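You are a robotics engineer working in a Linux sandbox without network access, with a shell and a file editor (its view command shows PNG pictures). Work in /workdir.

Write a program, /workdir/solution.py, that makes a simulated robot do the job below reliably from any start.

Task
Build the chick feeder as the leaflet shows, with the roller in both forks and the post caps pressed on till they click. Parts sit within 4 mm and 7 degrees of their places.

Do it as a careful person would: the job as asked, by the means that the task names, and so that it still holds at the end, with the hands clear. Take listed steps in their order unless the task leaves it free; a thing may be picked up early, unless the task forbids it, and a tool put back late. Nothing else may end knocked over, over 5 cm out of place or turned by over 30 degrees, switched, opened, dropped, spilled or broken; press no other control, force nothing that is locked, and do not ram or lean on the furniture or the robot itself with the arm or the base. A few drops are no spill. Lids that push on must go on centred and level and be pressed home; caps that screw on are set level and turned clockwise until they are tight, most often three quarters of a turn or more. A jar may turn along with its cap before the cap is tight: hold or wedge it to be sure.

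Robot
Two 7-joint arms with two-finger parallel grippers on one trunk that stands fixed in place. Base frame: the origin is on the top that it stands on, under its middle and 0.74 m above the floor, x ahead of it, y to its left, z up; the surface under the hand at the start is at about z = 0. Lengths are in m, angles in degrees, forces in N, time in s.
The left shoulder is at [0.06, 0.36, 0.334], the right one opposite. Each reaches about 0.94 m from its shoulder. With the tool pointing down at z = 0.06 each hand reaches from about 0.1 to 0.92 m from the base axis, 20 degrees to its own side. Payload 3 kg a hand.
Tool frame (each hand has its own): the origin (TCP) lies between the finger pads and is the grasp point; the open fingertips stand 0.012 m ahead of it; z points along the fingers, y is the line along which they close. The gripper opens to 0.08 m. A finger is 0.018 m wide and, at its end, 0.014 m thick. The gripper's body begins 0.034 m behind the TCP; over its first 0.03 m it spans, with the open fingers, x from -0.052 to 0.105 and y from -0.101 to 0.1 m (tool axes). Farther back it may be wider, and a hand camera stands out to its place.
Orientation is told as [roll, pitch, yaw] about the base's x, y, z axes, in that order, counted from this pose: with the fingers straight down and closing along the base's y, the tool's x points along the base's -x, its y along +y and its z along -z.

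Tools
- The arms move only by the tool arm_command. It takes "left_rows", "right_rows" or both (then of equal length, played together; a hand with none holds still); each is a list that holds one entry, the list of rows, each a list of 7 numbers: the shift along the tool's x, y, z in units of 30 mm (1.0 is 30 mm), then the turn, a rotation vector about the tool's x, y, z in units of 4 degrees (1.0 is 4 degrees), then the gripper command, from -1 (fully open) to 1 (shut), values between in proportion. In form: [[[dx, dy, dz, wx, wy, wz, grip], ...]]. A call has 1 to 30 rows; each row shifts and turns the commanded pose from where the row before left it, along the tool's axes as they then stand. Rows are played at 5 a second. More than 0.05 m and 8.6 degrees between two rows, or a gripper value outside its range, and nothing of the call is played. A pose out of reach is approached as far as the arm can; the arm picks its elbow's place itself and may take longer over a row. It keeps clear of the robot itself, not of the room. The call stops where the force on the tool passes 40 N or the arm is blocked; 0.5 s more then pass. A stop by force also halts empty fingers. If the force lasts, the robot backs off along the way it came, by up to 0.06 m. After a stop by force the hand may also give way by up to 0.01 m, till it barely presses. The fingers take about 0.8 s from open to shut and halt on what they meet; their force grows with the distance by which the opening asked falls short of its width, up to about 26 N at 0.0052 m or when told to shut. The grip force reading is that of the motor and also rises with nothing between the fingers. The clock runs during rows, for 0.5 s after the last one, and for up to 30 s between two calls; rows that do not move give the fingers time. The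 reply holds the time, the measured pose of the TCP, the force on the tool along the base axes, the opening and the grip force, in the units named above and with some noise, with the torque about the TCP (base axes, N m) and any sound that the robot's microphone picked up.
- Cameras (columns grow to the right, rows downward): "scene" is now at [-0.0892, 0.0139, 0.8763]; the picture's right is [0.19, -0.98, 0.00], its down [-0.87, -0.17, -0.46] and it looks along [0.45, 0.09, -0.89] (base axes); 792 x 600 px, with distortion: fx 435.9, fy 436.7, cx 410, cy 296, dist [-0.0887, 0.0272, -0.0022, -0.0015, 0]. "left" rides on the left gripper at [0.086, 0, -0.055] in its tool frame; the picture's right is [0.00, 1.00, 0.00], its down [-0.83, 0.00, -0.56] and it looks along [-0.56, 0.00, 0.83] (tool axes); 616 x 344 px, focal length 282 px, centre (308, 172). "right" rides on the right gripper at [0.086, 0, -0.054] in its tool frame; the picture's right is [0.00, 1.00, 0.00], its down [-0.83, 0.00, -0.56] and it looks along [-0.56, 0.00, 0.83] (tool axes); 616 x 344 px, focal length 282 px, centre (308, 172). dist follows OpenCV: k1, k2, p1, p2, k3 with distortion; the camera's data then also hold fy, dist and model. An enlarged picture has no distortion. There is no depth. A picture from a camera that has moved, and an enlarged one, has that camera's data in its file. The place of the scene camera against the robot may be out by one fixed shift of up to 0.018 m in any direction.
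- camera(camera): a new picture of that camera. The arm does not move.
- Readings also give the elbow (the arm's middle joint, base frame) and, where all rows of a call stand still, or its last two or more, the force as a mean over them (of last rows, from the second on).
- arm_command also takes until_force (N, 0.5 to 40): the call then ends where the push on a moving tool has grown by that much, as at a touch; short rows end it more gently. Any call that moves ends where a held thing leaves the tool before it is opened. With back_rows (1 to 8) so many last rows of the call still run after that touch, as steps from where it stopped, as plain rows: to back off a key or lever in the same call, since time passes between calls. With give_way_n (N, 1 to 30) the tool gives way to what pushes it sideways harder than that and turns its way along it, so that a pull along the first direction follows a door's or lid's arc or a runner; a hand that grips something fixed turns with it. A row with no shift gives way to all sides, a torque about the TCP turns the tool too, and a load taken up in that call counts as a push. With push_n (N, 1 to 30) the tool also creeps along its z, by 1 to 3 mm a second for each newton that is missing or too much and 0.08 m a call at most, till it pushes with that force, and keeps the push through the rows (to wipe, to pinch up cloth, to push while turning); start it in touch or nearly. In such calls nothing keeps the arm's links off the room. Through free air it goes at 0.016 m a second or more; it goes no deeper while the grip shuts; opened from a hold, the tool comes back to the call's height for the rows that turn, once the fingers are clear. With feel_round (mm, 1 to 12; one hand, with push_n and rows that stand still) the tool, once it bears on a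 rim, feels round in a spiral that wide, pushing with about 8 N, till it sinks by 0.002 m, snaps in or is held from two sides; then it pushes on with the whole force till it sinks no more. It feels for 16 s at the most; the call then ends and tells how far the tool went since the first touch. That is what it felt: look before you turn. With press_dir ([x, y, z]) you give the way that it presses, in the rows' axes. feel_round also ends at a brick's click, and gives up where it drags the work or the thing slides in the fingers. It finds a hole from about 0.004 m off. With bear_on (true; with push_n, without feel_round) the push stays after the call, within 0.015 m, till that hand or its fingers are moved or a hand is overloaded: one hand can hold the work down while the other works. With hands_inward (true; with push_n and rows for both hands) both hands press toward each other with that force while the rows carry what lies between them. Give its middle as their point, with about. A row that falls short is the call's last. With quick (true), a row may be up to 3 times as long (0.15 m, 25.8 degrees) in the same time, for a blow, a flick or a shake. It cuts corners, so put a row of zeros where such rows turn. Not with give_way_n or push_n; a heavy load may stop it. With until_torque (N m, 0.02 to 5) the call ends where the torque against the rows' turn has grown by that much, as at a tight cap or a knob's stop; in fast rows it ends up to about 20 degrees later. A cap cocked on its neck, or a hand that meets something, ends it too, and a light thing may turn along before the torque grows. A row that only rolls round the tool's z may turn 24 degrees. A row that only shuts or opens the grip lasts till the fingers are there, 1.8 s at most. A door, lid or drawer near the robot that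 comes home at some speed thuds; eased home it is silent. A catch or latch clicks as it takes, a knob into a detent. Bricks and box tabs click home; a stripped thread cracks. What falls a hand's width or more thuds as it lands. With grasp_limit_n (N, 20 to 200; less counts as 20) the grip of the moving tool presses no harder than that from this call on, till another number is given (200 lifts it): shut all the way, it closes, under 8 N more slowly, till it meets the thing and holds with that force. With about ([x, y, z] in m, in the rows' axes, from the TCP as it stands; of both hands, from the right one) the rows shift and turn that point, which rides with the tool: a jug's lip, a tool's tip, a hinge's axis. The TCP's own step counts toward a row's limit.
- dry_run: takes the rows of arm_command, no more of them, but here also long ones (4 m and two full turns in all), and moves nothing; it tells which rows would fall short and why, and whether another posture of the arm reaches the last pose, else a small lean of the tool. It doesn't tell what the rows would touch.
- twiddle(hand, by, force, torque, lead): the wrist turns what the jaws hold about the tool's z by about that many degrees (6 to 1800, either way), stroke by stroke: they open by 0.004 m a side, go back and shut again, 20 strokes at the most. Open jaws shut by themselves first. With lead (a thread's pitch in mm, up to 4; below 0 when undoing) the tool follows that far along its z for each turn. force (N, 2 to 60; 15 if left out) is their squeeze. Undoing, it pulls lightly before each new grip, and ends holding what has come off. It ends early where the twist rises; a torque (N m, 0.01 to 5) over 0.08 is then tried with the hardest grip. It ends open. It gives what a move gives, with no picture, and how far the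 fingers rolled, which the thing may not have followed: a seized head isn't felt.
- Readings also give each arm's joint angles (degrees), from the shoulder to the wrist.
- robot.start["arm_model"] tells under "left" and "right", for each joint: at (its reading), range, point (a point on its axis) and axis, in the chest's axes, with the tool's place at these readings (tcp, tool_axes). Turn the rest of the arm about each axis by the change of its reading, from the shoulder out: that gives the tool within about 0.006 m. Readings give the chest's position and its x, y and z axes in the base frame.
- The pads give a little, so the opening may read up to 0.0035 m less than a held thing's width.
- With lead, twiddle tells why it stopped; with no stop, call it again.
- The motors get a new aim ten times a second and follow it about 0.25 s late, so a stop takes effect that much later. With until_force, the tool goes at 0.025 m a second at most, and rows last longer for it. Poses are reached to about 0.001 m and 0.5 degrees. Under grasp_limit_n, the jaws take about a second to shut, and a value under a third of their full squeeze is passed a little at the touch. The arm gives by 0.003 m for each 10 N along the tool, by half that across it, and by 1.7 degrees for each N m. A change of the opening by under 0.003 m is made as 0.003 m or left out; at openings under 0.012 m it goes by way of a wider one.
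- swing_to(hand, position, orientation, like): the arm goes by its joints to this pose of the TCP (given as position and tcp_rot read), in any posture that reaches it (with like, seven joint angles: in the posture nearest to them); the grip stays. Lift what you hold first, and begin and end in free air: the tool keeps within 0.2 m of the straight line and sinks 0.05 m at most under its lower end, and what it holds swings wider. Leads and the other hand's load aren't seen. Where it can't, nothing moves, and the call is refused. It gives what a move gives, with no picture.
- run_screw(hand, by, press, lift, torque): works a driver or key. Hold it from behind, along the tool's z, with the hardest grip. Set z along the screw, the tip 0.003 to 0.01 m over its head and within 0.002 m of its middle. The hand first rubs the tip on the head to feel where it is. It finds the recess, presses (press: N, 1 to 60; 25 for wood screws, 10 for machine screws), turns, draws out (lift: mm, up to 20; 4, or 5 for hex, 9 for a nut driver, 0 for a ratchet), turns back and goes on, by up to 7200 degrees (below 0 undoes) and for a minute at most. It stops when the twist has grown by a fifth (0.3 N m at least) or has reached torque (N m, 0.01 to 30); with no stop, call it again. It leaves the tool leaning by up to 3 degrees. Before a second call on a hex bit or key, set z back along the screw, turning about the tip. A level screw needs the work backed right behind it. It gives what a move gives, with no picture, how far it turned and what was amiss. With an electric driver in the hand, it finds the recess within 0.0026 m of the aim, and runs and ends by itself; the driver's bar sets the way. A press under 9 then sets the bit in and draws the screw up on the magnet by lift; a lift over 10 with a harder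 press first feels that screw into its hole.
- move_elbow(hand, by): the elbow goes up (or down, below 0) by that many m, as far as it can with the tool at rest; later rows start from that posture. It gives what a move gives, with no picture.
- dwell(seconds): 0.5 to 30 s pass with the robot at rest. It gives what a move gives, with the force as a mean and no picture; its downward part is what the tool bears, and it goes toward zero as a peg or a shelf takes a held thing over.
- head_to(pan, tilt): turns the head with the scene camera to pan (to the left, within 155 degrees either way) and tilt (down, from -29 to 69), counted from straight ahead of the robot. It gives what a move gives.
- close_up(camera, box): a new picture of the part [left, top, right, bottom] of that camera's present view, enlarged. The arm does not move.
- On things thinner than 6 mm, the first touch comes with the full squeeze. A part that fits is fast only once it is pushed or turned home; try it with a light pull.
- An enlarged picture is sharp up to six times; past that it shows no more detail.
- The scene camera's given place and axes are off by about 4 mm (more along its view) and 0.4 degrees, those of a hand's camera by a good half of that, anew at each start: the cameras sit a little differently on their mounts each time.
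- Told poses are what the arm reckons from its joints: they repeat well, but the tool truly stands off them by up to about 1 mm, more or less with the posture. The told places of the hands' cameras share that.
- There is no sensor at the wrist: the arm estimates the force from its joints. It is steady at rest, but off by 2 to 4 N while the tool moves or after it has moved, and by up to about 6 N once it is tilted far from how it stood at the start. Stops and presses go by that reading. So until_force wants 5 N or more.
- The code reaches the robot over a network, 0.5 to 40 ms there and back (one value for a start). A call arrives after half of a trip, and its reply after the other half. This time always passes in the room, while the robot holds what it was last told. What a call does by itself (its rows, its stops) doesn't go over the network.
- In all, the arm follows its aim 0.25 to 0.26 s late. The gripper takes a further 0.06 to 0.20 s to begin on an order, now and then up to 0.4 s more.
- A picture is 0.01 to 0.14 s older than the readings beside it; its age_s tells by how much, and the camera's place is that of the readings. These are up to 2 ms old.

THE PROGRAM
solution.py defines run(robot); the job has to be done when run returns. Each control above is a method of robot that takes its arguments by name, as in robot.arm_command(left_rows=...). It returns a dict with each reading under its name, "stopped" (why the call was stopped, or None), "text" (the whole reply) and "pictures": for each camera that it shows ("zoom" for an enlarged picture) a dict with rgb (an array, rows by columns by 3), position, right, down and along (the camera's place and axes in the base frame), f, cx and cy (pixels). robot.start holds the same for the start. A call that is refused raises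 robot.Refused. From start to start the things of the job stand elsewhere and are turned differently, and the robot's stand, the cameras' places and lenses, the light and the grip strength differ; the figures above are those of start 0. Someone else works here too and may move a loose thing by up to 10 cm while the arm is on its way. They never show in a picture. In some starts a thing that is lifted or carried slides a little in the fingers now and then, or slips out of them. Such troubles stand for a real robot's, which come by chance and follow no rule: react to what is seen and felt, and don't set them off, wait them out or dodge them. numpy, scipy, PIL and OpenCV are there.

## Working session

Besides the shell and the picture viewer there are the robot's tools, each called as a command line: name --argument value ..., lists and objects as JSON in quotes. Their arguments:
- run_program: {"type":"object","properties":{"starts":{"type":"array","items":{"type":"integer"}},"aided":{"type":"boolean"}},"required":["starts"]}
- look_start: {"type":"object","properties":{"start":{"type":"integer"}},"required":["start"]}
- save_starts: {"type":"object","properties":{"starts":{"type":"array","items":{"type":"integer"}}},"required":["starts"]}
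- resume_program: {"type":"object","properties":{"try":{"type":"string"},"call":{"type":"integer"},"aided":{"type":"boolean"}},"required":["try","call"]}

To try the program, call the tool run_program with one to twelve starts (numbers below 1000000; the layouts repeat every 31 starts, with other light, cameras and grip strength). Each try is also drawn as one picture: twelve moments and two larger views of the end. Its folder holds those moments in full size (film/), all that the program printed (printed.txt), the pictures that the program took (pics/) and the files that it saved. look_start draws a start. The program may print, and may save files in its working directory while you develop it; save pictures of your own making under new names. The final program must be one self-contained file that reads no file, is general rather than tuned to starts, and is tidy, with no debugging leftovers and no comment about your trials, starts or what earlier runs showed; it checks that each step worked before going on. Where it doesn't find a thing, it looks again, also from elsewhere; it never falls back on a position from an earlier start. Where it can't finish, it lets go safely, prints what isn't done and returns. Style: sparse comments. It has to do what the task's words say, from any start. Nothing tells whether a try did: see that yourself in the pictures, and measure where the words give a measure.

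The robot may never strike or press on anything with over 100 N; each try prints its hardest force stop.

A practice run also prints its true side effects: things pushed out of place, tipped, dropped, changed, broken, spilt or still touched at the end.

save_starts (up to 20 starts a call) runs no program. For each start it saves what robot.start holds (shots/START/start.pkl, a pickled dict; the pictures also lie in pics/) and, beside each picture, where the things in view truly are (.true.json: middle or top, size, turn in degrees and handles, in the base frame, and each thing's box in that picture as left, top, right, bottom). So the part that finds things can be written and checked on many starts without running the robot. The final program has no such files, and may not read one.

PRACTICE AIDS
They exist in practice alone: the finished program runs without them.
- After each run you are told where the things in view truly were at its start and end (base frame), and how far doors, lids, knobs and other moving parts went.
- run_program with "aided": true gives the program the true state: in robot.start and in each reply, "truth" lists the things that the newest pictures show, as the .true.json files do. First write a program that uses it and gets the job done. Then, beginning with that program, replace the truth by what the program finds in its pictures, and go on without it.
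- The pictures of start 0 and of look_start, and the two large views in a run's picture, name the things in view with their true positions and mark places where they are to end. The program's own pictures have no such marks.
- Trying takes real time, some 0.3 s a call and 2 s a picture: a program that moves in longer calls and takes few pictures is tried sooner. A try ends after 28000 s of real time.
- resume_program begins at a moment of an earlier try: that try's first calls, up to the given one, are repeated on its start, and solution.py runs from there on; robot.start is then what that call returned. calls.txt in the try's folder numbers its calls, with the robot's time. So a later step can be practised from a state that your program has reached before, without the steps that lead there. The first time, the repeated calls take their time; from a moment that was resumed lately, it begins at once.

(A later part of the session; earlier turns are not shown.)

```bash
cd /workdir && cat src/d_find.py src/e_kin.py
```

```text
# ---------------------------------------------------------------- finding things by colour

def across(half, count):
    return np.linspace(-half, half, count)


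def tinted(hue_from, hue_to, least, most):
    """A test for a range of hues and saturations."""
    def test(rgb):
        hue, saturation, value = cv2.split(cv2.cvtColor(rgb, cv2.COLOR_RGB2HSV))
        return ((hue - hue_from) % 360 <= hue_to - hue_from) & (saturation >= least) & (saturation <= most) & (value > 12)
    return test


def green_wire(rgb):
    green = 1 - (rgb[..., ::2].max(2) + 2) / (rgb[..., 1] + 2)
    wire = green > np.clip(0.2 + cv2.morphologyEx(green, cv2.MORPH_OPEN, np.ones((13, 13))), 0.06, 0.42)
    return cv2.dilate(cv2.erode(np.uint8(wire), np.ones((3, 3))), np.ones((5, 5)))


class Looks:
    """A thing's tint, points of it that show the tint, and its usual pose but for a turn and a level shift."""

    def __init__(self, tint, core, rest):
        self.tint, self.rest = tint, rest
        self.core = core[np.argsort(np.linalg.norm(core - np.median(core, axis=0), axis=1))]


TABLE_TINT = tinted(140, 205, 0.18, 0.9)
FIXTURE_TINT = tinted(15, 60, 0.4, 1)
RACK_DEPTH = Shape("racks", [box(2000, 2000, (0, 19))])
LOOKS = {
    BASE: Looks(tinted(28, 66, 0.12, 1), np.vstack([grid(across(160, 9), (-50, 0, 50), 0), grid((-179, 179), (-69, 0, 69), -26)]),
                shift(z=BASE_HEIGHT)),
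    LEAFLET: Looks(tinted(0, 360, 0, 0.28), np.vstack([grid(0, across(203, 15), 6), grid(0, (-204, 204), (40, 80, 120))]),
                   spin(y=29)),
    TROUGH: Looks(tinted(0, 360, 0, 0.2), grid(across(114, 11), (-22, 0, 22), 40), np.eye(4)),
    DIVIDER: Looks(tinted(43, 64, 0.5, 1), grid(0, across(22, 5), (17, 30, 43, 55)), shift(z=4 * MM)),
    HOOP: Looks(green_wire, np.vstack([along(a, b, 9 * MM) for a, b, _ in HOOP.rods])[2:-2], shift(z=3.7 * MM)),
    POST: Looks(tinted(15, 41, 0.72, 1), grid((-10, 10), (-10, 10), (26, 50, 75, 100, 122, 142)), shift(z=3 * MM)),
    ROLLER: Looks(tinted(38, 62, 0.14, 0.85), grid(across(124, 11), (-7, 0, 7), 3), shift(z=15 * MM)),
    CAP: Looks(tinted(-20, 19, 0.55, 1), grid(across(14, 3), across(14, 3), (3, 16)), np.eye(4)),
}


def resting_doubt(shape, T, mm):
    """The covariance of a resting thing's pose whose place is known to that many mm. A hoop leans in its holes."""
    radius = np.hypot(*np.ptp(carry(T, shape.corners), axis=0)[:2]) / 2 / MM
    degrees = (0.3, 2.5 if shape is HOOP else 0.3, min(mm / radius / DEG, 8.0))
    return spread((mm, mm, 1.5 if shape is ROLLER else 0.5), degrees, spin(z=heading_of(T)))


def halo(shape):
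    """Pairs of points round a resting shape, of which one at least lies outside its outline in any picture."""
    if shape is LEAFLET:
        return np.vstack([grid(-12, across(200, 7), 0), grid((0, 25, 50), (-225, 225), 0)])[:, None]
    points = carry(LOOKS[shape].rest, np.vstack([shape.corners, LOOKS[shape].core]))
    low, high = points.min(0), points.max(0)
    ring = np.array([xy for xy in itertools.product(across(1, 5), repeat=2) if np.abs(xy).max() == 1])
    ring = (low + high)[:2] / 2 + ring * ((high - low)[:2] / 2 + np.clip(np.max(high - low) / 25, 7 * MM, 15 * MM))
    return np.array([[(x, y, z) for z in (low[2], high[2])] for x, y in ring])


def guesses(shape, view, marks, allowed):
    """Poses at which the shape would cover its tint in the picture, the best first."""
    rest = LOOKS[shape].rest
    core, around = carry(rest, LOOKS[shape].core), halo(shape)
    size = np.linalg.norm(np.ptp(core[:, :2], axis=0))
    step = np.clip(size / 50, 2 * MM, 6 * MM)
    spots = view.at_height(np.argwhere(marks > 0)[:, ::-1], core[0, 2])
    cells = np.unique(np.rint(spots[allowed(spots)] / step) @ (1, 1j, 0))
    spots = np.column_stack([cells.real, cells.imag, np.zeros(len(cells))]) * step
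    found, marks = [], cv2.GaussianBlur(marks.astype(np.float32), (0, 0), 1.0)
    for yaw in np.arange(0, 360, np.clip(3 * step / size / DEG, 3, 10)):
        T = spin(z=yaw) @ shift(*-core[0, :2])
        points = carry(T, core)
        near = spots[view.read(marks, spots[:, None] + points[::4]).mean(1) > 0.1]
        score = view.read(marks, near[:, None] + points).mean(1)
        score -= (view.read(marks, near[:, None, None] + carry(T, around)).min(2) > 0).mean(1)
        T = T @ rest
        found += [(score[i], near[i], T) for i in np.flatnonzero(score > 0.25)]
    found.sort(key=lambda entry: -entry[0])
    spots, left = np.array([spot for _, spot, _ in found]), np.ones(len(found), bool)
    while left.any():
        score, spot, T = found[left.argmax()]
        near = left & (np.linalg.norm(spots - spot, axis=1) < max(0.022, size / 5))
        spot = np.mean([found[i][1] for i in np.flatnonzero(near) if found[i][2] is T and found[i][0] > score - 0.02], axis=0)
        left &= ~near
        if allowed(carry(shift(*spot) @ T, shape.corners)).mean() > 0.7:
            yield shift(*spot) @ T


def tinge(shape, T, view, marks):
    """The share of the thing that shows its tint, of what can be seen of it."""
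    seen = view.read(marks, carry(T, LOOKS[shape].core))
    return (seen > 0).sum() / max((seen != 0).sum(), 0.3 * len(seen))


def find(shape, view, allowed, others=(), most=1):
    """Fits of the things of that shape that the picture shows resting as usual where allowed, the best first."""
    marks, fits = view.marks(LOOKS[shape].tint), []
    cover = list(others) + [(RACK_DEPTH, np.eye(4))] * (shape in (DIVIDER, HOOP, POST))
    doubt = 3 + np.hypot(*np.ptp(carry(LOOKS[shape].rest, shape.corners), axis=0)[:2]) / MM / 60
    for T in itertools.islice(guesses(shape, view, marks, allowed), 2 * most + 1):
        for yaw in range(0, 180, 30) if shape is POST else (0,):
            cov = resting_doubt(shape, T, doubt) + spread((0, 0, 9 if shape is BASE else 1.4), 0)
            fit = Fit(shape, T @ spin(z=yaw), cov, [view], cover, tries=int(30 * doubt))
            fit.tinge = tinge(shape, fit.T, view, marks)
            fits.append(fit)
    found, taken = [], [(other, T) for other, T in others if other in LOOKS]
    for fit in sorted(fits, key=lambda f: -f.support * f.tinge):
        middle, body, alike = carry(fit.T, shape.middle), Solids([(shape, fit.T)]), [t for t in taken if t[0] is shape]
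        twice = body.gap(Solids(alike)) < 0 or any(np.linalg.norm(carry(T, shape.middle) - middle) < 0.022 for _, T in alike)
        if fit.tinge > 0.7 and fit.support > 0.38 and not twice and body.gap(Solids(taken)) > -6 * MM:
            found.append(fit)
            taken.append((shape, fit.T))
    return found[:most]


def fresh_marks(shape, view, others):
    """The marks of a shape's tint, but 0 where a known thing could hide it or has that tint itself."""
    marks = view.marks(LOOKS[shape].tint)
    fresh = marks.astype(np.float32)
    for thing in others:
        covered = view.covered([thing])
        fresh[covered & ((marks < 0) | (marks[covered].sum() > 0))] = 0
    return cv2.GaussianBlur(fresh, (0, 0), 2 * MM * view.f / view.eye[2])


def tumbled(shape, views, marks, places):
    """The pose, however turned, near one of the places, in which the thing's outline best suits the marks."""
    def votes(points):
        return sum(view.read(image, points) for view, image in zip(views, marks))

    noise, count, core = np.random.default_rng(0), 3000, LOOKS[shape].core
    centre = np.where(np.ptp(core, axis=0) > 0, shape.middle, core[0])
    core = (2 * core - core.min(0) - core.max(0)) / np.maximum(np.ptp(core, axis=0), MM)
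    points = np.vstack([core * (shape.half - 3 * MM), core[np.abs(core).max(1) > 0.99] * (shape.half + 5 * MM)])
    weights = np.where(np.arange(len(points)) < len(core), 1, -0.5)
    middles = np.resize(places[np.argsort(-votes(places))[:150]], (count, 3))
    turns = Rotation.from_quat(noise.normal(size=(count, 4))).as_matrix()
    for stride in np.geomspace(0.02, 0.001, 16):
        best = np.resize(np.argsort(-votes(middles[:, None] + points @ turns.transpose(0, 2, 1)) @ weights)[:100], count)
        change = noise.normal(size=(count, 6)) * np.linspace(0, stride, count)[:, None]
        middles, turns = middles[best] + change[:, :3], turns[best] @ turn(change[:, 3:] / shape.radii)
    return pose(middles[0], turns[0]) @ spin(x=180 * (turns[0, 2, 2] < 0)) @ shift(*-centre)


def find_fallen(shape, views, places, others, last):
    """The best fit of a thing that lies anyhow, from pictures taken on several sides. It may still be at its last pose."""
    marks = [fresh_marks(shape, view, others) for view in views]
    middle = tumbled(shape, views, marks, places) @ shift(*shape.middle)
    spindle, _, thin = np.eye(3)[np.argsort(-shape.half)]
    rolled = [middle @ pose(rotation=turn(spindle * roll * DEG) @ turn(thin * np.pi * (roll >= 180))) @ shift(*-shape.middle)
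              for roll in range(0, 360, 30)]
    fits = []
    for T in [last] + rolled:
        arm = lever(T[:3, 3] - carry(T, shape.middle))
        fits.append(Fit(shape, T, arm @ spread(4 + 4 * spindle, np.minimum(4 * MM / shape.radii / DEG, 8), T) @ arm.T, views, others))
    return max(fits, key=lambda fit: (fit.support - 0.2) * fit.extent * (4 + fit.T[2, 2]))


def colour_balance(view, base):
    """Gains that give the base's top the hue 48 and the table the hue 168."""
    points = carry(base, grid(across(160, 21), (-52, 52), 0))
    points = points[view.shows(view.project(points)[0]) & ~Solids(view.blockers).hide(view.eye, points)]
    wood = np.median(view.read(view.rgb, points), axis=0)
    table = view.rgb[view.marks(TABLE_TINT) > 0].mean(0)
    red, blue = np.linalg.solve([wood[::2] * (0.8, 0.2), table[::2] * (-0.2, 1)], [wood[1], 0.8 * table[1]])
    return np.clip([red, 1, blue], 0.7, 1.4)


def table_top(view):
    """The least and the greatest x and y of the table."""
    painted = cv2.morphologyEx(np.uint8(view.marks(TABLE_TINT) > 0), cv2.MORPH_OPEN, np.ones((9, 9)))
    _, labels, stats, _ = cv2.connectedComponentsWithStats(painted)
    large = 1 + np.flatnonzero(stats[1:, cv2.CC_STAT_AREA] > 0.03 * stats[1:, cv2.CC_STAT_AREA].max())
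    spots = view.at_height(np.argwhere(np.isin(labels, large))[::7, ::-1], 0.0)[:, :2]
    return spots.min(0), spots.max(0)


def fixtures(view, things, allowed):
    """Low boxes over the brown blocks on the table that are none of the known things."""
    view = copy.copy(view)
    view.blockers = view.blockers + things
    marks = view.marks(FIXTURE_TINT)
    brown = np.uint8(marks > 0) & cv2.erode(np.uint8(marks != 0), np.ones((5, 5)))
    count, labels = cv2.connectedComponents(cv2.morphologyEx(brown, cv2.MORPH_OPEN, np.ones((5, 5))))
    found = []
    for label in range(1, count):
        spots = view.at_height(np.argwhere(labels == label)[:, ::-1], 0.015)
        (x, y), (length, width), angle = cv2.minAreaRect(np.float32(spots[:, :2] / MM))
        if allowed(spots).all() and length * width > 60 and len(spots) > 60:
            found.append((Shape("fixture", [box(length / 2 + 2, width / 2 + 2, (0, 19))]), shift(x * MM, y * MM) @ spin(z=angle)))
    return found


# ---------------------------------------------------------------- the arms' geometry

CAMERA = pose((0.0855, 0, -0.0545), np.array([[0, -0.8273, -0.5617], [1, 0, 0], [0, -0.5617, 0.8273]]))
PALM = Shape("palm", [box(22, 103, (-64, -33)), box(32, 103, (-108, -64)), box((-54, -20), 18, (-80, -40)),
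                      box(25, 92, (-148, -108)), box(44, 44, (-200, -100))])
BOOM = Shape("boom", [box((74, 110), 17, (-84, -48)), box((20, 80), 8, (-100, -66))])
FINGER = Shape("finger", [box(9, (0, 14), (-9, 12)), box(10, (6, 20), (-20, -9)), box(11, (10, 27), (-34, -20))])
FOOT = Shape("foot", [box((-155, 22), 97, (0, 30)), box((-150, 52), 72, (0, 100)), box((-100, 72), 45, (0, 145))])
MAST = Shape("mast", [box(50, 25, (0, 48)), box(25, 50, (0, 48)), box(39, 39, (0, 80)), box((-130, 76), 27, (75, 116))],
             rods=[(np.array([0, 0, 0.11]), np.array([-0.17, 0, 0.78]), 20 * MM)])
HEAD = Shape("head", [box((-220, -20), 90, (780, 950))])
KNUCKLE = Shape("knuckle", [box(52, 52, 52)])


def hand_at(T, width, boom=True):
    fingers = [(FINGER, T @ side @ shift(y=width / 2)) for side in (np.eye(4), HALF_TURN[0])]
    return fingers + [(PALM, T)] + [(BOOM, T)] * boom


def beads(placed):
    """Middles and radii of balls that roughly fill the shapes."""
    middles, radii = [], []
    for shape, T in placed:
        for frame, half in shape.blocks:
            counts = np.ceil(half / max(1.3 * half.min(), 12 * MM)).astype(int)
            cells = itertools.product(*((2 * np.arange(n) + 1) / n - 1 for n in counts))
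            middles.append(carry(T @ frame, np.array(list(cells)) * half))
            radii.append(np.full(counts.prod(), 0.85 * np.linalg.norm(half / counts)))
    return np.vstack(middles), np.concatenate(radii)


def rolls(axis, angles):
    """Rotations about one axis, or one axis each, by many angles."""
    return Rotation.from_rotvec(axis * np.asarray(angles)[:, None]).as_matrix()


def dot(a, b):
    return (a * b).sum(-1)


def angle_about(axis, u, v):
    return np.arctan2(dot(axis, np.cross(u, v)), dot(u, v) - dot(axis, u) * dot(axis, v))


def angles_for(axis, u, v, value):
    """The two turns of u about the axis after which u . v has that value; NaN where there are none."""
    fixed = dot(axis, u) * dot(axis, v)
    ratio = (value - fixed) / np.maximum(np.hypot(dot(axis, np.cross(u, v)), dot(u, v) - fixed), 1e-9)
    swing = np.where(np.abs(ratio) <= 1, np.arccos(np.clip(ratio, -1, 1)), np.nan)
    return angle_about(axis, u, v)[:, None] + swing[:, None] * (-1, 1)


class Arm:
    """Forward and inverse kinematics of one arm, with balls that wrap its links. Angles in degrees."""

    def __init__(self, model, chest):
        self.at = np.array(model["at"], float)
        self.low, self.high = np.array(model["range"], float).T
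        self.point = carry(chest, model["point"])
        self.axis = unit(np.array(model["axis"]) @ chest[:3, :3].T)
        self.tool = chest @ pose(model["tcp"], Rotation.from_matrix(np.array(model["tool_axes"]).T).as_matrix())
        shoulder, top, elbow, wrist = self.point[[0, 2, 3, 4]]
        back = self.axis[4] * np.sign(self.axis[4] @ (elbow - wrist))
        balls = [(0, shoulder - UP * d, 0.06) for d in (0.16, 0.09)]
        balls += [(1, shoulder + self.axis[1] * d, 0.066) for d in (-0.06, 0, 0.06)]
        balls += [(1, shoulder + (top - shoulder) * k, 0.06) for k in (0.3, 0.55, 0.8)]
        self.trunk = len(balls)
        balls += [(2, elbow + self.axis[3] * d, 0.062) for d in (-0.05, 0.05)]
        balls += [(3, wrist + back * d, 0.06) for d in (0.34, 0.27, 0.2)]
        self.wrist = len(balls)
        balls += [(4, wrist + back * d + self.axis[5] * s, 0.048) for d in (0.13, 0.06, 0) for s in (-0.06, 0.06)]
        balls += [(5, wrist, 0.055)] + [(6, carry(self.tool, (0, 0, z)), 0.052) for z in (-0.25, -0.2)]
        self.link, self.ball, self.radius = (np.array(column) for column in zip(*balls))

    def links(self, q):
        R, t, motions = np.tile(np.eye(3), (len(q), 1, 1)), np.zeros((len(q), 3)), []
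        for point, axis, angle in zip(self.point, self.axis, ((q - self.at) * DEG).T):
            step = rolls(axis, angle)
            t = t + (R @ (point - step @ point)[..., None])[..., 0]
            R = R @ step
            motions.append((R, t))
        return np.stack([R for R, _ in motions], 1), np.stack([t for _, t in motions], 1)

    def place(self, q):
        """The tool's poses and the middles of the balls at these postures."""
        R, t = self.links(q)
        tools = np.tile(np.eye(4), (len(q), 1, 1))
        tools[:, :3, :3], tools[:, :3, 3] = R[:, 6], t[:, 6]
        return tools @ self.tool, (R[:, self.link] @ self.ball[..., None])[..., 0] + t[:, self.link]

    def postures(self, T, last=None):
        """Joint angles that put the tool at T: all of them, for each given angle of the last joint."""
        a, (shoulder, elbow, wrist, flange) = self.axis, self.point[[0, 3, 4, 6]]
        last = np.arange(self.low[6] + 2, self.high[6], 1.0) if last is None else last
        moved = T @ inverse(self.tool)
        undo = rolls(a[6], (self.at[6] - last) * DEG)
        s = {"q7": (last - self.at[6]) * DEG, "hand": moved[:3, :3] @ undo,
             "reach": carry(moved, undo @ (wrist - flange) + flange) - shoulder}

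        def branch(name, angles):
            rows, columns = np.nonzero(np.isfinite(angles))
            s.update({key: value[rows] for key, value in s.items()})
            s[name] = angles[rows, columns]
            return len(rows)

        fore, upper = wrist - elbow, shoulder - elbow
        value = (fore @ fore + upper @ upper - dot(s["reach"], s["reach"])) / 2
        if not branch("q4", angles_for(a[3], np.tile(fore, (len(last), 1)), upper, value)):
            return np.zeros((0, 7))
        s["bend"] = rolls(a[3], s["q4"])
        bent, way = unit(s["bend"] @ fore - upper), unit(s["reach"])
        hinge = unit(np.cross(bent, way))
        s["aim"] = rolls(hinge, angle_about(hinge, bent, way))
        if not branch("swivel", angles_for(way, s["aim"] @ s["bend"] @ a[4], s["hand"] @ a[5], a[4] @ a[5])):
            return np.zeros((0, 7))
        s["arm"] = rolls(unit(s["reach"]), s["swivel"]) @ s["aim"]
        lean = np.clip(s["arm"] @ a[2] @ a[0], -0.999999, 0.999999)
        if not branch("q2", angles_for(a[1], np.tile(a[2], (len(lean), 1)), a[0], lean)):
            return np.zeros((0, 7))
        second = rolls(a[1], s["q2"])
        q1 = angle_about(a[0], second @ a[2], s["arm"] @ a[2])
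        q3 = angle_about(a[2], a[1], (rolls(a[0], q1) @ second).transpose(0, 2, 1) @ s["arm"] @ a[1])
        rest = (s["arm"] @ s["bend"]).transpose(0, 2, 1) @ s["hand"]
        q5 = angle_about(a[4], a[5], rest @ a[5])
        q6 = angle_about(a[5], a[4], rolls(a[4], -q5) @ rest @ a[4])
        q = np.column_stack([q1, s["q2"], q3, s["q4"], q5, q6, s["q7"]]) / DEG + self.at
        q = (q - self.low) % 360 + self.low
        return q[self.slack(q).min(1) > 1.5]

    def slack(self, q):
        return np.minimum(q - self.low, self.high - q)

    def strain(self, q):
        """Low for postures well inside the joints' ranges, with the elbow up and the wrist plain."""
        tight = np.maximum(0, 1 - self.slack(q) / (35, 25, 35, 15, 35, 25, 30))
        return 4 * (tight ** 2).sum(1) + (q[:, 2] / 90) ** 2 + (q[:, 4] / 120) ** 2 + (q[:, 0] / 170) ** 2

    def follow(self, q, T):
        """The posture at T that the arm would slip into from q nearby, or None."""
        options = self.postures(T, q[6] + 30 * np.linspace(-1, 1, 121) ** 3 + np.linspace(-6, 6, 121))
        if not len(options):
            return None
        change = np.abs(options - q)
        best = np.argmin(((change / 25) ** 2).sum(1) + self.strain(options))
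        return options[best] if change[best].max() < 40 else None
```

```bash
cd /workdir && cat src/f_rig.py src/g_plan.py
```

```text
# ---------------------------------------------------------------- the robot

OPEN = 0.08
FINEST = np.array([MM] * 3 + [0.5 * DEG] * 3)


class Dropped(Trouble):
    """The part has left the fingers."""


class Refusal(Trouble):
    """The robot will not make a move."""


def numbers(array):
    return np.asarray(array, float).tolist()


def raised(T, height, way=UP):
    return shift(*(way * height)) @ T


class Hand:
    """One arm. T is where its tool is, aim where it was told to be, hold the part's pose in the tool's frame."""

    def __init__(self, name, arm):
        self.name, self.arm = name, arm
        self.grip, self.way = -1.0, UP
        self.part = self.hold = self.held_width = self.way_out = None
        high = pose((0.45, arm.point[0, 1], 0.6)) @ POINTING_DOWN
        options = arm.postures(high)
        self.park = high, options[arm.strain(options).argmin()]

    def read(self, reply):
        def value(key):
            return np.array(reply[f"{self.name}_{key}"], float)

        self.T = pose(value("position")) @ spin(*value("tcp_rot")) @ POINTING_DOWN
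        self.q, self.force = value("joint angles"), value("wrist_force")
        self.width = float(value("gripper_width"))

    def empty(self):
        return self.width < self.held_width - min(self.held_width / 2, 6 * MM)

    def load(self):
        return [(self.part.shape, self.hold)] if self.part else []

    def blocks(self):
        """The hand and the arm as boxes that block a view."""
        return hand_at(self.T, self.width) + [(KNUCKLE, shift(*ball)) for ball in self.arm.place(self.q[None])[1][0]]

    def body(self):
        """Middles and radii of balls round the whole arm, its hand and what it holds."""
        middles, radii = beads(hand_at(np.eye(4), self.width) + self.load())
        return np.vstack([self.arm.place(self.q[None])[1][0], carry(self.T, middles)]), np.r_[self.arm.radius, radii]


class Rig:
    """Moves the hands and takes pictures."""

    def __init__(self, robot):
        self.robot, self.mounts, self.balance, self.heard = robot, Mounts(), {}, ""
        start = robot.start
        chest = pose(start["chest position"], np.array(start["chest axes"]).T)
        self.hands = [Hand(name, Arm(start["arm_model"][name], chest)) for name in HANDS]
        self.trunk = [(MAST, np.eye(4))] + [(FOOT, shift(*hand.arm.point[0, :2])) for hand in self.hands]
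        self.note(start)
        for hand in self.hands:
            hand.aim = hand.T
            hand.lens = carry(inverse(hand.T), start["pictures"][hand.name]["position"])

    def note(self, reply):
        for hand in self.hands:
            hand.read(reply)
        self.heard += str(reply.get("heard") or "")
        return reply

    def clicked(self):
        return "snap" in self.heard or "click" in self.heard

    def other(self, hand):
        return self.hands[hand is self.hands[0]]

    def moved(self, hand, reply, aim):
        self.note(reply)
        hand.aim = hand.T if aim is None or reply["stopped"] else aim
        if hand.part and hand.empty():
            raise Dropped(f"the {hand.part.shape.name} slipped out of the fingers")
        return reply["stopped"]

    def glide(self, hand, target, step=0.025, **options):
        """A straight move. Tells why it was stopped, if it was."""
        distance, angle = apart(hand.aim, target)
        count = int(np.clip(np.ceil(max(distance / step, angle / min(7.0, 300 * step))), 1, 30))
        rows, T, delta = [], hand.aim, offset(hand.aim, target) / count
        for _ in range(count):
            local = delta.reshape(2, 3) @ T[:3, :3]
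            rows.append(numbers([*local[0] / 0.03, *local[1] / (4 * DEG), hand.grip]))
            T = nudged(T, delta)
        reply = self.robot.arm_command(**{f"{hand.name}_rows": [rows]}, **options)
        return self.moved(hand, reply, target)

    def go(self, hand, target, **options):
        """A straight move through free air, which has to arrive."""
        stopped = self.glide(hand, target, **options)
        distance, angle = apart(hand.T, target)
        if distance > 2 * MM or angle > 1.5:
            hand.aim = hand.T
        if distance > 8 * MM or angle > 4:
            raise (Trouble if stopped else Refusal)(f"the {hand.name} hand fell short by {distance / MM:.0f} mm")

    def trim(self, hand, target, point=(0, 0, 0)):
        """Brings a point of the tool as near to its place at the target as the arm's finest steps allow."""
        for _ in range(3):
            delta = np.rint(offset(hand.T, target) / FINEST * 0.9) * FINEST
            delta[:3] = 0
            delta[:3] = np.rint((carry(target, point) - carry(nudged(hand.T, delta), point)) / MM * 0.95) * MM
            if not delta.any() or self.glide(hand, nudged(hand.aim, delta), step=0.01):
                return

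    def feel(self, hand, **options):
        """Presses straight down from where the tool is."""
        down = numbers(-UP @ hand.T[:3, :3])
        rows = [[0.0] * 6 + [hand.grip]] * 5
        return self.moved(hand, self.robot.arm_command(**{f"{hand.name}_rows": [rows]}, press_dir=down, **options), None)

    def jaws(self, hand, width):
        grip = float(np.clip(1 - 2 * width / OPEN, -1, 1))
        if grip != hand.grip:
            hand.grip = grip
            self.note(self.robot.arm_command(**{f"{hand.name}_rows": [[[0.0] * 6 + [grip]] * 2]}))

    def swing(self, hand, T, q):
        angles = Rotation.from_matrix((T @ inverse(POINTING_DOWN))[:3, :3]).as_euler("xyz", degrees=True)
        try:
            reply = self.robot.swing_to(hand=hand.name, position=numbers(T[:3, 3]), orientation=numbers(angles),
                                        like=numbers(q))
        except self.robot.Refused as refusal:
            raise Refusal(f"the {hand.name} arm cannot swing there: {refusal}")
        if self.moved(hand, reply, T):
            raise Trouble(f"the {hand.name} arm was stopped on its way")

    def view(self, picture, camera):
        blockers = list(self.trunk)
        for hand in self.hands:
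            if camera == hand.name:
                blockers += hand_at(hand.T, hand.width, boom=False)
                picture = dict(picture, position=carry(hand.T, hand.lens))  # the tool's reading is the finer one
            else:
                blockers += hand.blocks()
        return View(picture, camera, self.mounts.mend[camera], blockers, self.balance.get(camera, 1.0))

    def look(self, camera):
        return self.view(self.robot.camera(camera=camera)["pictures"][camera], camera)

    def zoom(self, frame):
        return self.view(self.robot.close_up(camera="scene", box=[int(e) for e in frame])["pictures"]["zoom"], "scene")

    def overview(self):
        """The whole table from the head, put together from enlarged pictures."""
        self.head = self.look("scene")
        view = copy.copy(self.head)
        width, height = view.size * 0.4
        far, near = np.clip(view.project([(0.72, 0, 0), (-0.05, 0, 0)])[0][:, 1], 0, view.size[1])
        frames = [(left, top, left + width, top + height)
                  for top in (far, near - height) for left in np.linspace(0, view.size[0] - width, 3)]
        view.sharpen([self.zoom(frame) for frame in frames], 2.5)
        return view

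    def close_up(self, points):
        """An enlarged picture of these points from the head."""
        camera = self.head
        pixels = camera.project(points)[0]
        half = np.maximum(np.ptp(pixels, axis=0) / 2 + 12, camera.size / 12)
        half = min((half / camera.size).max(), 0.5) * camera.size
        middle = np.clip((pixels.min(0) + pixels.max(0)) / 2, half, camera.size - half)
        return self.zoom([*(middle - half), *(middle + half)])


# ---------------------------------------------------------------- the room and the ways through it

JIG = Shape("jig", [box(186, 76, (-38, -25))])
STAND = Shape("stand", [box((0, 195), 210, (0, 4))])
RACKS = {HOOP: Shape("rack", [box(18, 55, (0, 20))]), DIVIDER: Shape("rack", [box(21, 34, (0, 17))]),
         POST: Shape("rack", [box(28, 28, (0, 26))])}
UPRIGHT = np.eye(4)
ON_SIDE = [spin(x=90) @ spin(z=angle) for angle in (0, 90, 180, 270)]


def grounded(shape, T):
    return raised(T, -carry(T, shape.corners)[:, 2].min())


class Part:
    """A part at T. Rest is the height at which it stands level, or None where it may lie anyhow."""

    def __init__(self, shape, T, rest):
        self.shape, self.T, self.rest = shape, T, rest
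        self.built = self.held = self.handy = False
        self.failed = []
        self.settle()

    def settle(self):
        """Takes out of the measured pose what the way that the part rests rules out."""
        shape, T = self.shape, self.T
        if self.rest is not None or shape is ROLLER:
            lean = -np.arcsin(T[2, 0]) / DEG * (shape is HOOP or self.rest is None)
            self.T = shift(*T[:2, 3], T[2, 3] if self.rest is None else self.rest) @ spin(y=lean, z=heading_of(T))
        elif self.attitude is not UPRIGHT:
            flat = grounded(shape, pose(T[:3, 3]) @ spin(z=heading_of(T @ inverse(self.attitude))) @ self.attitude)
            if np.abs(carry(flat - T, shape.corners)).max() < 3 * MM:
                self.T = flat

    def distrust(self, hand, grasp):
        """What a grasp costs for being like those that have failed."""
        alike = [np.linalg.norm(old.T[:3, 3] - grasp.T[:3, 3]) < 12 * MM and abs(old.T[:3, 1] @ grasp.T[:3, 1]) > 0.9
                 for _, old in self.failed]
        return sum(alike) + 1.5 * self.failed.count((hand, grasp)) + 0.7 * sum(old is hand for old, _ in self.failed)

    @property
    def attitude(self):
        return max([UPRIGHT] + ON_SIDE, key=lambda attitude: self.T[2, :3] @ attitude[2, :3])

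    @property
    def middle(self):
        return carry(self.T, self.shape.middle)


class Room:
    """What stands where."""

    def __init__(self, trunk, low, high):
        self.low, self.high = low, high
        (_, right), (far, left) = low / MM, high / MM
        beyond = [box((far + 50, far + 400), 2000, 1500), box(2000, (right - 400, right - 60), 1500),
                  box(2000, (left + 150, left + 900), (0, 290))]
        self.bounds = trunk + [(HEAD, np.eye(4)), (Shape("walls", beyond), np.eye(4))]
        self.fixed, self.parts, self.base = [], [], None
        self.to_come = []  # parts imagined in their places, when planning ahead

    def on_table(self, points):
        return ((points[:, :2] > self.low) & (points[:, :2] < self.high)).all(1)

    def things(self, *without):
        gone = [shape for shape, _ in self.to_come]
        parts = [(p.shape, p.T) for p in self.parts if not p.held and p not in without and p.shape not in gone]
        return self.fixed + [(BASE, self.base), (JIG, self.base)] + parts + self.to_come

    def beside_base(self):
        return [thing for thing in self.things() if thing[0] not in (BASE, JIG)]

    def solids(self, *without):
        return Solids(self.bounds + self.things(*without))

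    def loose(self, shape):
        return [p for p in self.parts if p.shape is shape and not p.built and not p.held]


class Grasp:
    """A way to take a part that lies in some attitude.

    T is the tool's pose in the part's frame before the jaws shut, shut the pose after.
    A grasp that is askew or aside lets the jaws turn or push the part into line.
    """

    def __init__(self, point, heading, width, cost, tilt=0, along=0, aside=0, askew=0, attitude=UPRIGHT):
        self.width, self.pushes, self.attitude = width * MM, bool(aside or askew), attitude
        self.cost = cost + (tilt / 14) ** 2 + abs(aside) / 5 + (askew / 18) ** 2
        self.fine = self.cost < 7  # good enough to put the part in with
        rise = 12 * np.cos(tilt * DEG) + 9 * abs(np.sin(tilt * DEG)) - 12
        centre = inverse(attitude) @ shift(*np.array(point) * MM + UP * rise * MM) @ spin(z=heading)
        lean = spin(y=tilt) @ POINTING_DOWN
        self.shut = centre @ shift(x=along * MM) @ lean
        self.T = centre @ spin(z=askew) @ shift(along * MM, aside * MM) @ lean
        across_jaws = width * (np.cos(askew * DEG) + abs(np.sin(askew * DEG)))
        self.opening = min((across_jaws + 18 + 2 * abs(aside)) * MM, OPEN)


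def grasps(point, heading, width, cost=0.0, tilts=(15, 30, 45), alongs=(), asides=(), askews=(), lean=15, attitudes=(UPRIGHT,)):
    def both(values):
        return [0] + [s * v for v in values for s in (-1, 1)]

    return [Grasp(point, heading + side, width, cost + abs(along) / lean, tilt, along, aside, askew, attitude)
            for attitude, side, tilt, along, aside, askew
            in itertools.product(attitudes, (0, 180), *map(both, (tilts, alongs, asides, askews)))]


GRASPS = {
    TROUGH: grasps((0, 0, 26), 0, 56, alongs=(35, 70, 100))
    + grasps((0, -20, 22), 0, 40, 7.0, alongs=(35, 70), attitudes=ON_SIDE[::2]),
    DIVIDER: grasps((0, 0, 52), 0, 50) + grasps((0, 0, 52), 90, 5, 0.5),
    HOOP: grasps((0, 0, 93.7), 90, 5, tilts=(15, 30)),
    POST: grasps((0, 0, 133), 0, 26, tilts=(15, 30)) + grasps((0, 0, 133), 90, 26, 0.5, tilts=(15, 30))
    + grasps((0, -72, 2), 90, 26, 7.0, alongs=(22, 44, 62), attitudes=ON_SIDE)
    + [Grasp((0, -127, 2), 270, 26, -10.0, 45, attitude=attitude) for attitude in ON_SIDE],
    ROLLER: grasps((0, 0, 3), 0, 26, alongs=(30, 60, 90, 120), asides=(20,)) + [
        grasp for end in (-147, 147) for grasp in grasps((end, 0, 2), 0, 6, 12.0)],
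    CAP: [grasp for heading in (0, 90) for grasp in grasps(
        (0, 0, 15), heading, 34, tilts=(15, 30, 45, 60), alongs=(13,), asides=(12,), askews=(20, 38), lean=2)],
}
HOVER = 0.085
Plan = namedtuple("Plan", "cost part hand grasp seat")


class Planner:
    """Chooses postures and ways that keep an arm, its hand and its load clear of everything."""

    def __init__(self, rig, room):
        self.rig, self.room = rig, room

    def hand_gap(self, T, width, solids):
        """How far the hand is from coming too near to anything; below zero it is."""
        fingers, body = hand_at(T, width)[:2], hand_at(T, width)[2:]
        lowest = min(carry(P, shape.corners)[:, 2].min() for shape, P in fingers + body)
        if lowest < 1.5 * MM or Solids(fingers).gap(solids) < 0.8 * MM:
            return -1.0
        return Solids(body).gap(solids) - 5 * MM

    def arm_gap(self, hand, q, solids, other, tool=None):
        """The least distance from the arm to anything at each posture; with tool, also from these balls on it."""
        arm = hand.arm
        tools, balls = arm.place(q)
        own, own_radii = beads(hand_at(np.eye(4), OPEN / 2)) if tool is None else tool
        own = own @ tools[:, :3, :3].transpose(0, 2, 1) + tools[:, None, :3, 3]
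        moving = np.concatenate([balls[:, arm.trunk:], own], 1)
        radii = np.r_[arm.radius[arm.trunk:], own_radii]
        count = len(radii) if tool else len(arm.radius) - arm.trunk
        room = solids.distance(moving[:, :count].reshape(-1, 3)).reshape(len(q), -1)
        gap = (np.minimum(room, moving[:, :count, 2]) - radii[:count]).min(1)
        fore = arm.wrist - arm.trunk
        between = np.linalg.norm(moving[:, fore:, None] - balls[:, None, :arm.trunk], axis=3)
        gap = np.minimum(gap, (between - radii[fore:, None] - arm.radius[:arm.trunk]).min((1, 2)) - 0.03)
        between = cdist(moving.reshape(-1, 3), other[0]) - other[1]
        return np.minimum(gap, (between.min(1).reshape(len(q), -1) - radii).min(1) - 0.03)

    def parked_body(self, hand):
        idle = copy.copy(hand)
        (idle.T, idle.q), idle.part = hand.park, None
        return idle.body()

    def reach(self, hand, poses, width, solids, other, give=0.0):
        """The cost and the first posture of going through the poses, or None. Give narrows the margins."""
        gaps, arm, most = [], hand.arm, 9 + give / MM
        for T in poses[::-1]:
            gaps.append(self.hand_gap(T, width, solids))
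            if gaps[-1] < -give:
                return None
        options = arm.postures(poses[-1])
        if not len(options):
            return None
        options = options[np.argsort(arm.strain(options))]
        options = options[np.sort(np.unique(np.rint(options[:, :6] / 10), axis=0, return_index=True)[1])[:40]]
        room = self.arm_gap(hand, options, solids, other)
        costs = np.where(room > 5 * MM - give, arm.strain(options) + 20 * np.maximum(0, 0.05 - room), np.inf)
        for _ in range(3):
            q, cost = options[costs.argmin()], costs.min()
            costs[np.abs(options - q).max(1) < 25] = np.inf
            for T in poses[-2::-1]:
                q = arm.follow(q, T) if cost < most else None
                if q is None or self.arm_gap(hand, q[None], solids, other)[0] < 5 * MM - give:
                    break
                cost = max(cost, arm.strain(q[None])[0])
            else:
                if cost < most:
                    return cost + 80 * max(0, 0.015 - min(gaps)), q
        return None

    def approach(self, hand, T, width, solids, other, height=HOVER, give=0.0):
        """The cost, the direction and the first posture of the best way in to T, or None."""
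        leaning, rolled = T[2, 2] > -0.99 and height == HOVER, abs(T[2, 1]) > 0.15
        for way in [-T[:3, 2]] if rolled else [UP] + [-T[:3, 2], unit(-T[:3, 2] * (2, 2, 1))] * bool(leaning):
            found = self.reach(hand, [raised(T, h, way) for h in np.linspace(height, 0, 4)], width, solids, other, give)
            if found:
                return found[0], way, found[1]
        return None

    def plan(self, part, seats, height, fine=True):
        """The best hand, grasp, way in, posture and seat for taking the part to one of the seats, or None."""
        around, there = self.room.solids(), self.room.solids(part)
        others = {hand: self.parked_body(self.rig.other(hand)) for hand in self.rig.hands}
        best, known, attitude = None, {}, part.attitude
        cradled = Solids([(part.shape, part.T)]).gap(Solids(self.room.fixed)) < 5 * MM
        options = [(grasp.cost + part.distrust(hand, grasp), grasp, hand)
                   for grasp, hand in itertools.product(GRASPS[part.shape], self.rig.hands)
                   if grasp.attitude is attitude and (grasp.fine or not fine) and not (cradled and grasp.pushes)]
        for least, grasp, hand in sorted(options, key=lambda option: option[0]):
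            if best and least + 0.4 > best.cost:
                break
            pick = self.approach(hand, part.T @ grasp.T, grasp.opening, around, others[hand])
            for seat in seats if pick else ():
                T = seat @ grasp.shut
                key = (hand, grasp.width, *np.round(T, 3).ravel())
                if key not in known:
                    known[key] = self.approach(hand, T, grasp.width + 12 * MM, there, others[hand], height)
                if known[key]:
                    travel = np.abs(np.r_[known[key][2] - pick[2], pick[2] - hand.q]).sum() / 1500
                    cost = least + pick[0] + known[key][0] + travel
                    if not best or cost < best.cost:
                        best = Plan(cost, part, hand, grasp, seat)
        return best

    def plan_ahead(self, part, seats, height, to_come):
        self.room.to_come = to_come
        plan = self.plan(part, seats, height)
        self.room.to_come = []
        return plan

    def free_spots(self, part, seats, height, to_come=(), attitude=UPRIGHT):
        """Poses on the open table from which the part can well be taken to its seats."""
        solids, was = self.room.solids(part), part.T
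        spots = grid(np.arange(150, 720, 40), np.arange(-640, 641, 40), 0)
        spots = spots[self.room.on_table(spots + (0.1, 0.1, 0)) & self.room.on_table(spots - (0.1, 0.1, 0))]
        options = []
        for turned in range(0, 360, 30):
            rest = grounded(part.shape, spin(z=heading_of(was) + turned) @ attitude @ shift(*-part.shape.middle))
            points = carry(raised(rest, 0.02), LOOKS[part.shape].core[::3])
            room = solids.distance((spots[:, None] + points).reshape(-1, 3)).reshape(len(spots), -1).min(1)
            costs = np.linalg.norm(spots - part.middle, axis=1) + 8 * np.maximum(0, 0.09 - room)
            options += [(costs[i], shift(*spots[i]) @ rest) for i in np.flatnonzero(room > 0.04)]
        tried, found = [], []
        for _, T in sorted(options, key=lambda o: o[0]):
            if len(found) < 3 and len(tried) < 25 and all(apart(T, other)[0] > 0.07 for other in tried):
                tried.append(T)
                part.T = T
                plan = self.plan_ahead(part, seats, height, list(to_come))
                found += [T] * bool(plan and plan.cost < 2.5)
        part.T = was
        return [T @ twin for T in found for twin in part.shape.twins if twin[2, 2] > 0]

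    def vantages(self, hands, points, distance, headings, slant):
        """Hands, poses and postures from which a camera sees the points, from about that far and that way."""
        miss = np.random.default_rng(0).normal(size=(1200, 6)) * np.linspace(0, 1.5, 1200)[:, None]
        heading = np.resize(headings, len(miss)) + 20 * miss[:, 0]
        sights = Rotation.from_euler("yz", np.column_stack([12 * miss[:, 1] - slant, heading]), degrees=True).apply(-UP)
        eyes = points.mean(0) - sights * distance * np.exp(0.2 * miss[:, 2:3])
        turns = np.column_stack([15 * miss[:, 3], 20 * miss[:, 4] + 0.7 * (34 - slant), heading + 40 * miss[:, 5]])
        options = []
        for eye, angles, cost in zip(eyes, turns, (miss ** 2) @ (1, 1, 1, 0.4, 0.2, 0.2)):
            T = shift(*eye) @ spin(*angles) @ POINTING_DOWN @ shift(*-CAMERA[:3, 3])
            seen = carry(inverse(T @ CAMERA), points)
            flat = seen[:, :2] / np.maximum(seen[:, 2:], MM)
            if (np.abs(flat) < (0.95, 0.55)).all():
                options.append((cost + 6 * (flat.mean(0) ** 2).sum(), eye, T))
        options.sort(key=lambda option: option[0])
        rooms = {hand: Solids(self.room.bounds + self.room.things() + self.rig.other(hand).blocks()) for hand in hands}
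        others, found = {hand: self.rig.other(hand).body() for hand in hands}, []
        for (cost, eye, T), hand in itertools.product(options, hands):
            while found and found[0][0] < cost + 1.5:
                yield found.pop(0)[1:]
            hidden = rooms[hand].hide(eye, points) | Solids(hand_at(T, hand.width, boom=False)).hide(eye, points)
            if hidden.mean() < 0.45 and self.hand_gap(T, hand.width, rooms[hand]) > 0.015:
                reached = self.reach(hand, [T], hand.width, rooms[hand], others[hand])
                if reached:
                    cost += 4 * hidden.mean() + reached[0] + np.abs(reached[1] - hand.q).sum() / 500
                    found = sorted(found + [(cost, hand, T, reached[1])], key=lambda option: option[0])
        yield from (option[1:] for option in found)

    def routes(self, hand, goal, refused=()):
        """Lists of postures that lead to the goal posture by swings that touch nothing, plain ones first."""
        arm, solids, other = hand.arm, self.room.solids(), self.rig.other(hand).body()
        tool, ends = beads(hand_at(np.eye(4), hand.width) + hand.load()), np.array([hand.q, goal])
        gaps, poses = self.arm_gap(hand, ends, solids, other, tool), arm.place(ends)[0]
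        lean = max(30, 10 + np.arccos(np.clip(-poses[:, 2, 2], -1, 1)).max() / DEG) if hand.part else 80

        def clear(a, b):
            if any(np.abs(np.array([a, b]) - leg).max() < 20 for leg in refused):
                return False
            path = np.linspace(a, b, int(np.abs(b - a).max() / 2.5) + 4)
            for some in (path[::-5], path):
                tools = arm.place(some)[0]
                away = np.linalg.norm(tools[:, None, :3, 3] - poses[:, :3, 3], axis=2)
                need = np.minimum(0.03, (gaps - 3 * MM + 0.08 * away).min(1))
                if (tools[:, 2, 2] > -np.cos(lean * DEG)).any() or (self.arm_gap(hand, some, solids, other, tool) < need).any():
                    return False
            return True

        def exits(q):
            found = [q]
            for way in (UP, unit((1, 0, 1)), unit((1, np.sign(arm.point[0, 1]), 1))):
                rung, T = q, arm.place(q[None])[0][0]
                for _ in range(6 if way is UP else 3):
                    T = raised(T, 0.06, way)
                    rung = arm.follow(rung, T) if T[2, 3] < 0.56 else None
                    if rung is None or not clear(q, rung):
                        break
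                    found.append(rung)
            return found

        def shortened(path):
            reached = next(i for i in range(len(path) - 1, 0, -1) if i == 1 or clear(path[0], path[i]))
            return [path[reached]] + (shortened(path[reached:]) if reached < len(path) - 1 else [])

        if clear(hand.q, goal):
            yield [goal]
        outs, ins = exits(hand.q), exits(goal)
        for i, j in sorted(itertools.product(range(len(outs)), range(len(ins))), key=lambda p: (sum(p), max(p)))[1:60]:
            if clear(outs[i], ins[j]):
                yield [outs[i]] * (i > 0) + [ins[j]] * (j > 0) + [goal]
        trees = [[[end[0]]] + [[end[0], q] for q in end[1:]] for end in (outs, ins)]  # each branch from its root on
        noise, weights = np.random.default_rng(0), np.array([1, 1, 0.8, 0.8, 0.4, 0.4, 0.2])
        for turn_of in range(1200):
            grown, met = trees[turn_of % 2], trees[1 - turn_of % 2]
            aim = noise.normal(grown[noise.integers(len(grown))][-1] + noise.random() * (ends[1 - turn_of % 2] - ends[turn_of % 2]) / 2,
                               noise.uniform(4, 20) / weights ** 0.5)
            branch = min(grown, key=lambda b: np.linalg.norm((b[-1] - aim) * weights))
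            if arm.slack(aim).min() > 4 and clear(branch[-1], aim):
                grown.append(branch + [aim])
                nearest = min(met, key=lambda b: np.linalg.norm((b[-1] - aim) * weights))
                if clear(aim, nearest[-1]):
                    yield shortened((grown[-1] + nearest[::-1])[::1 - 2 * (turn_of % 2)])
```

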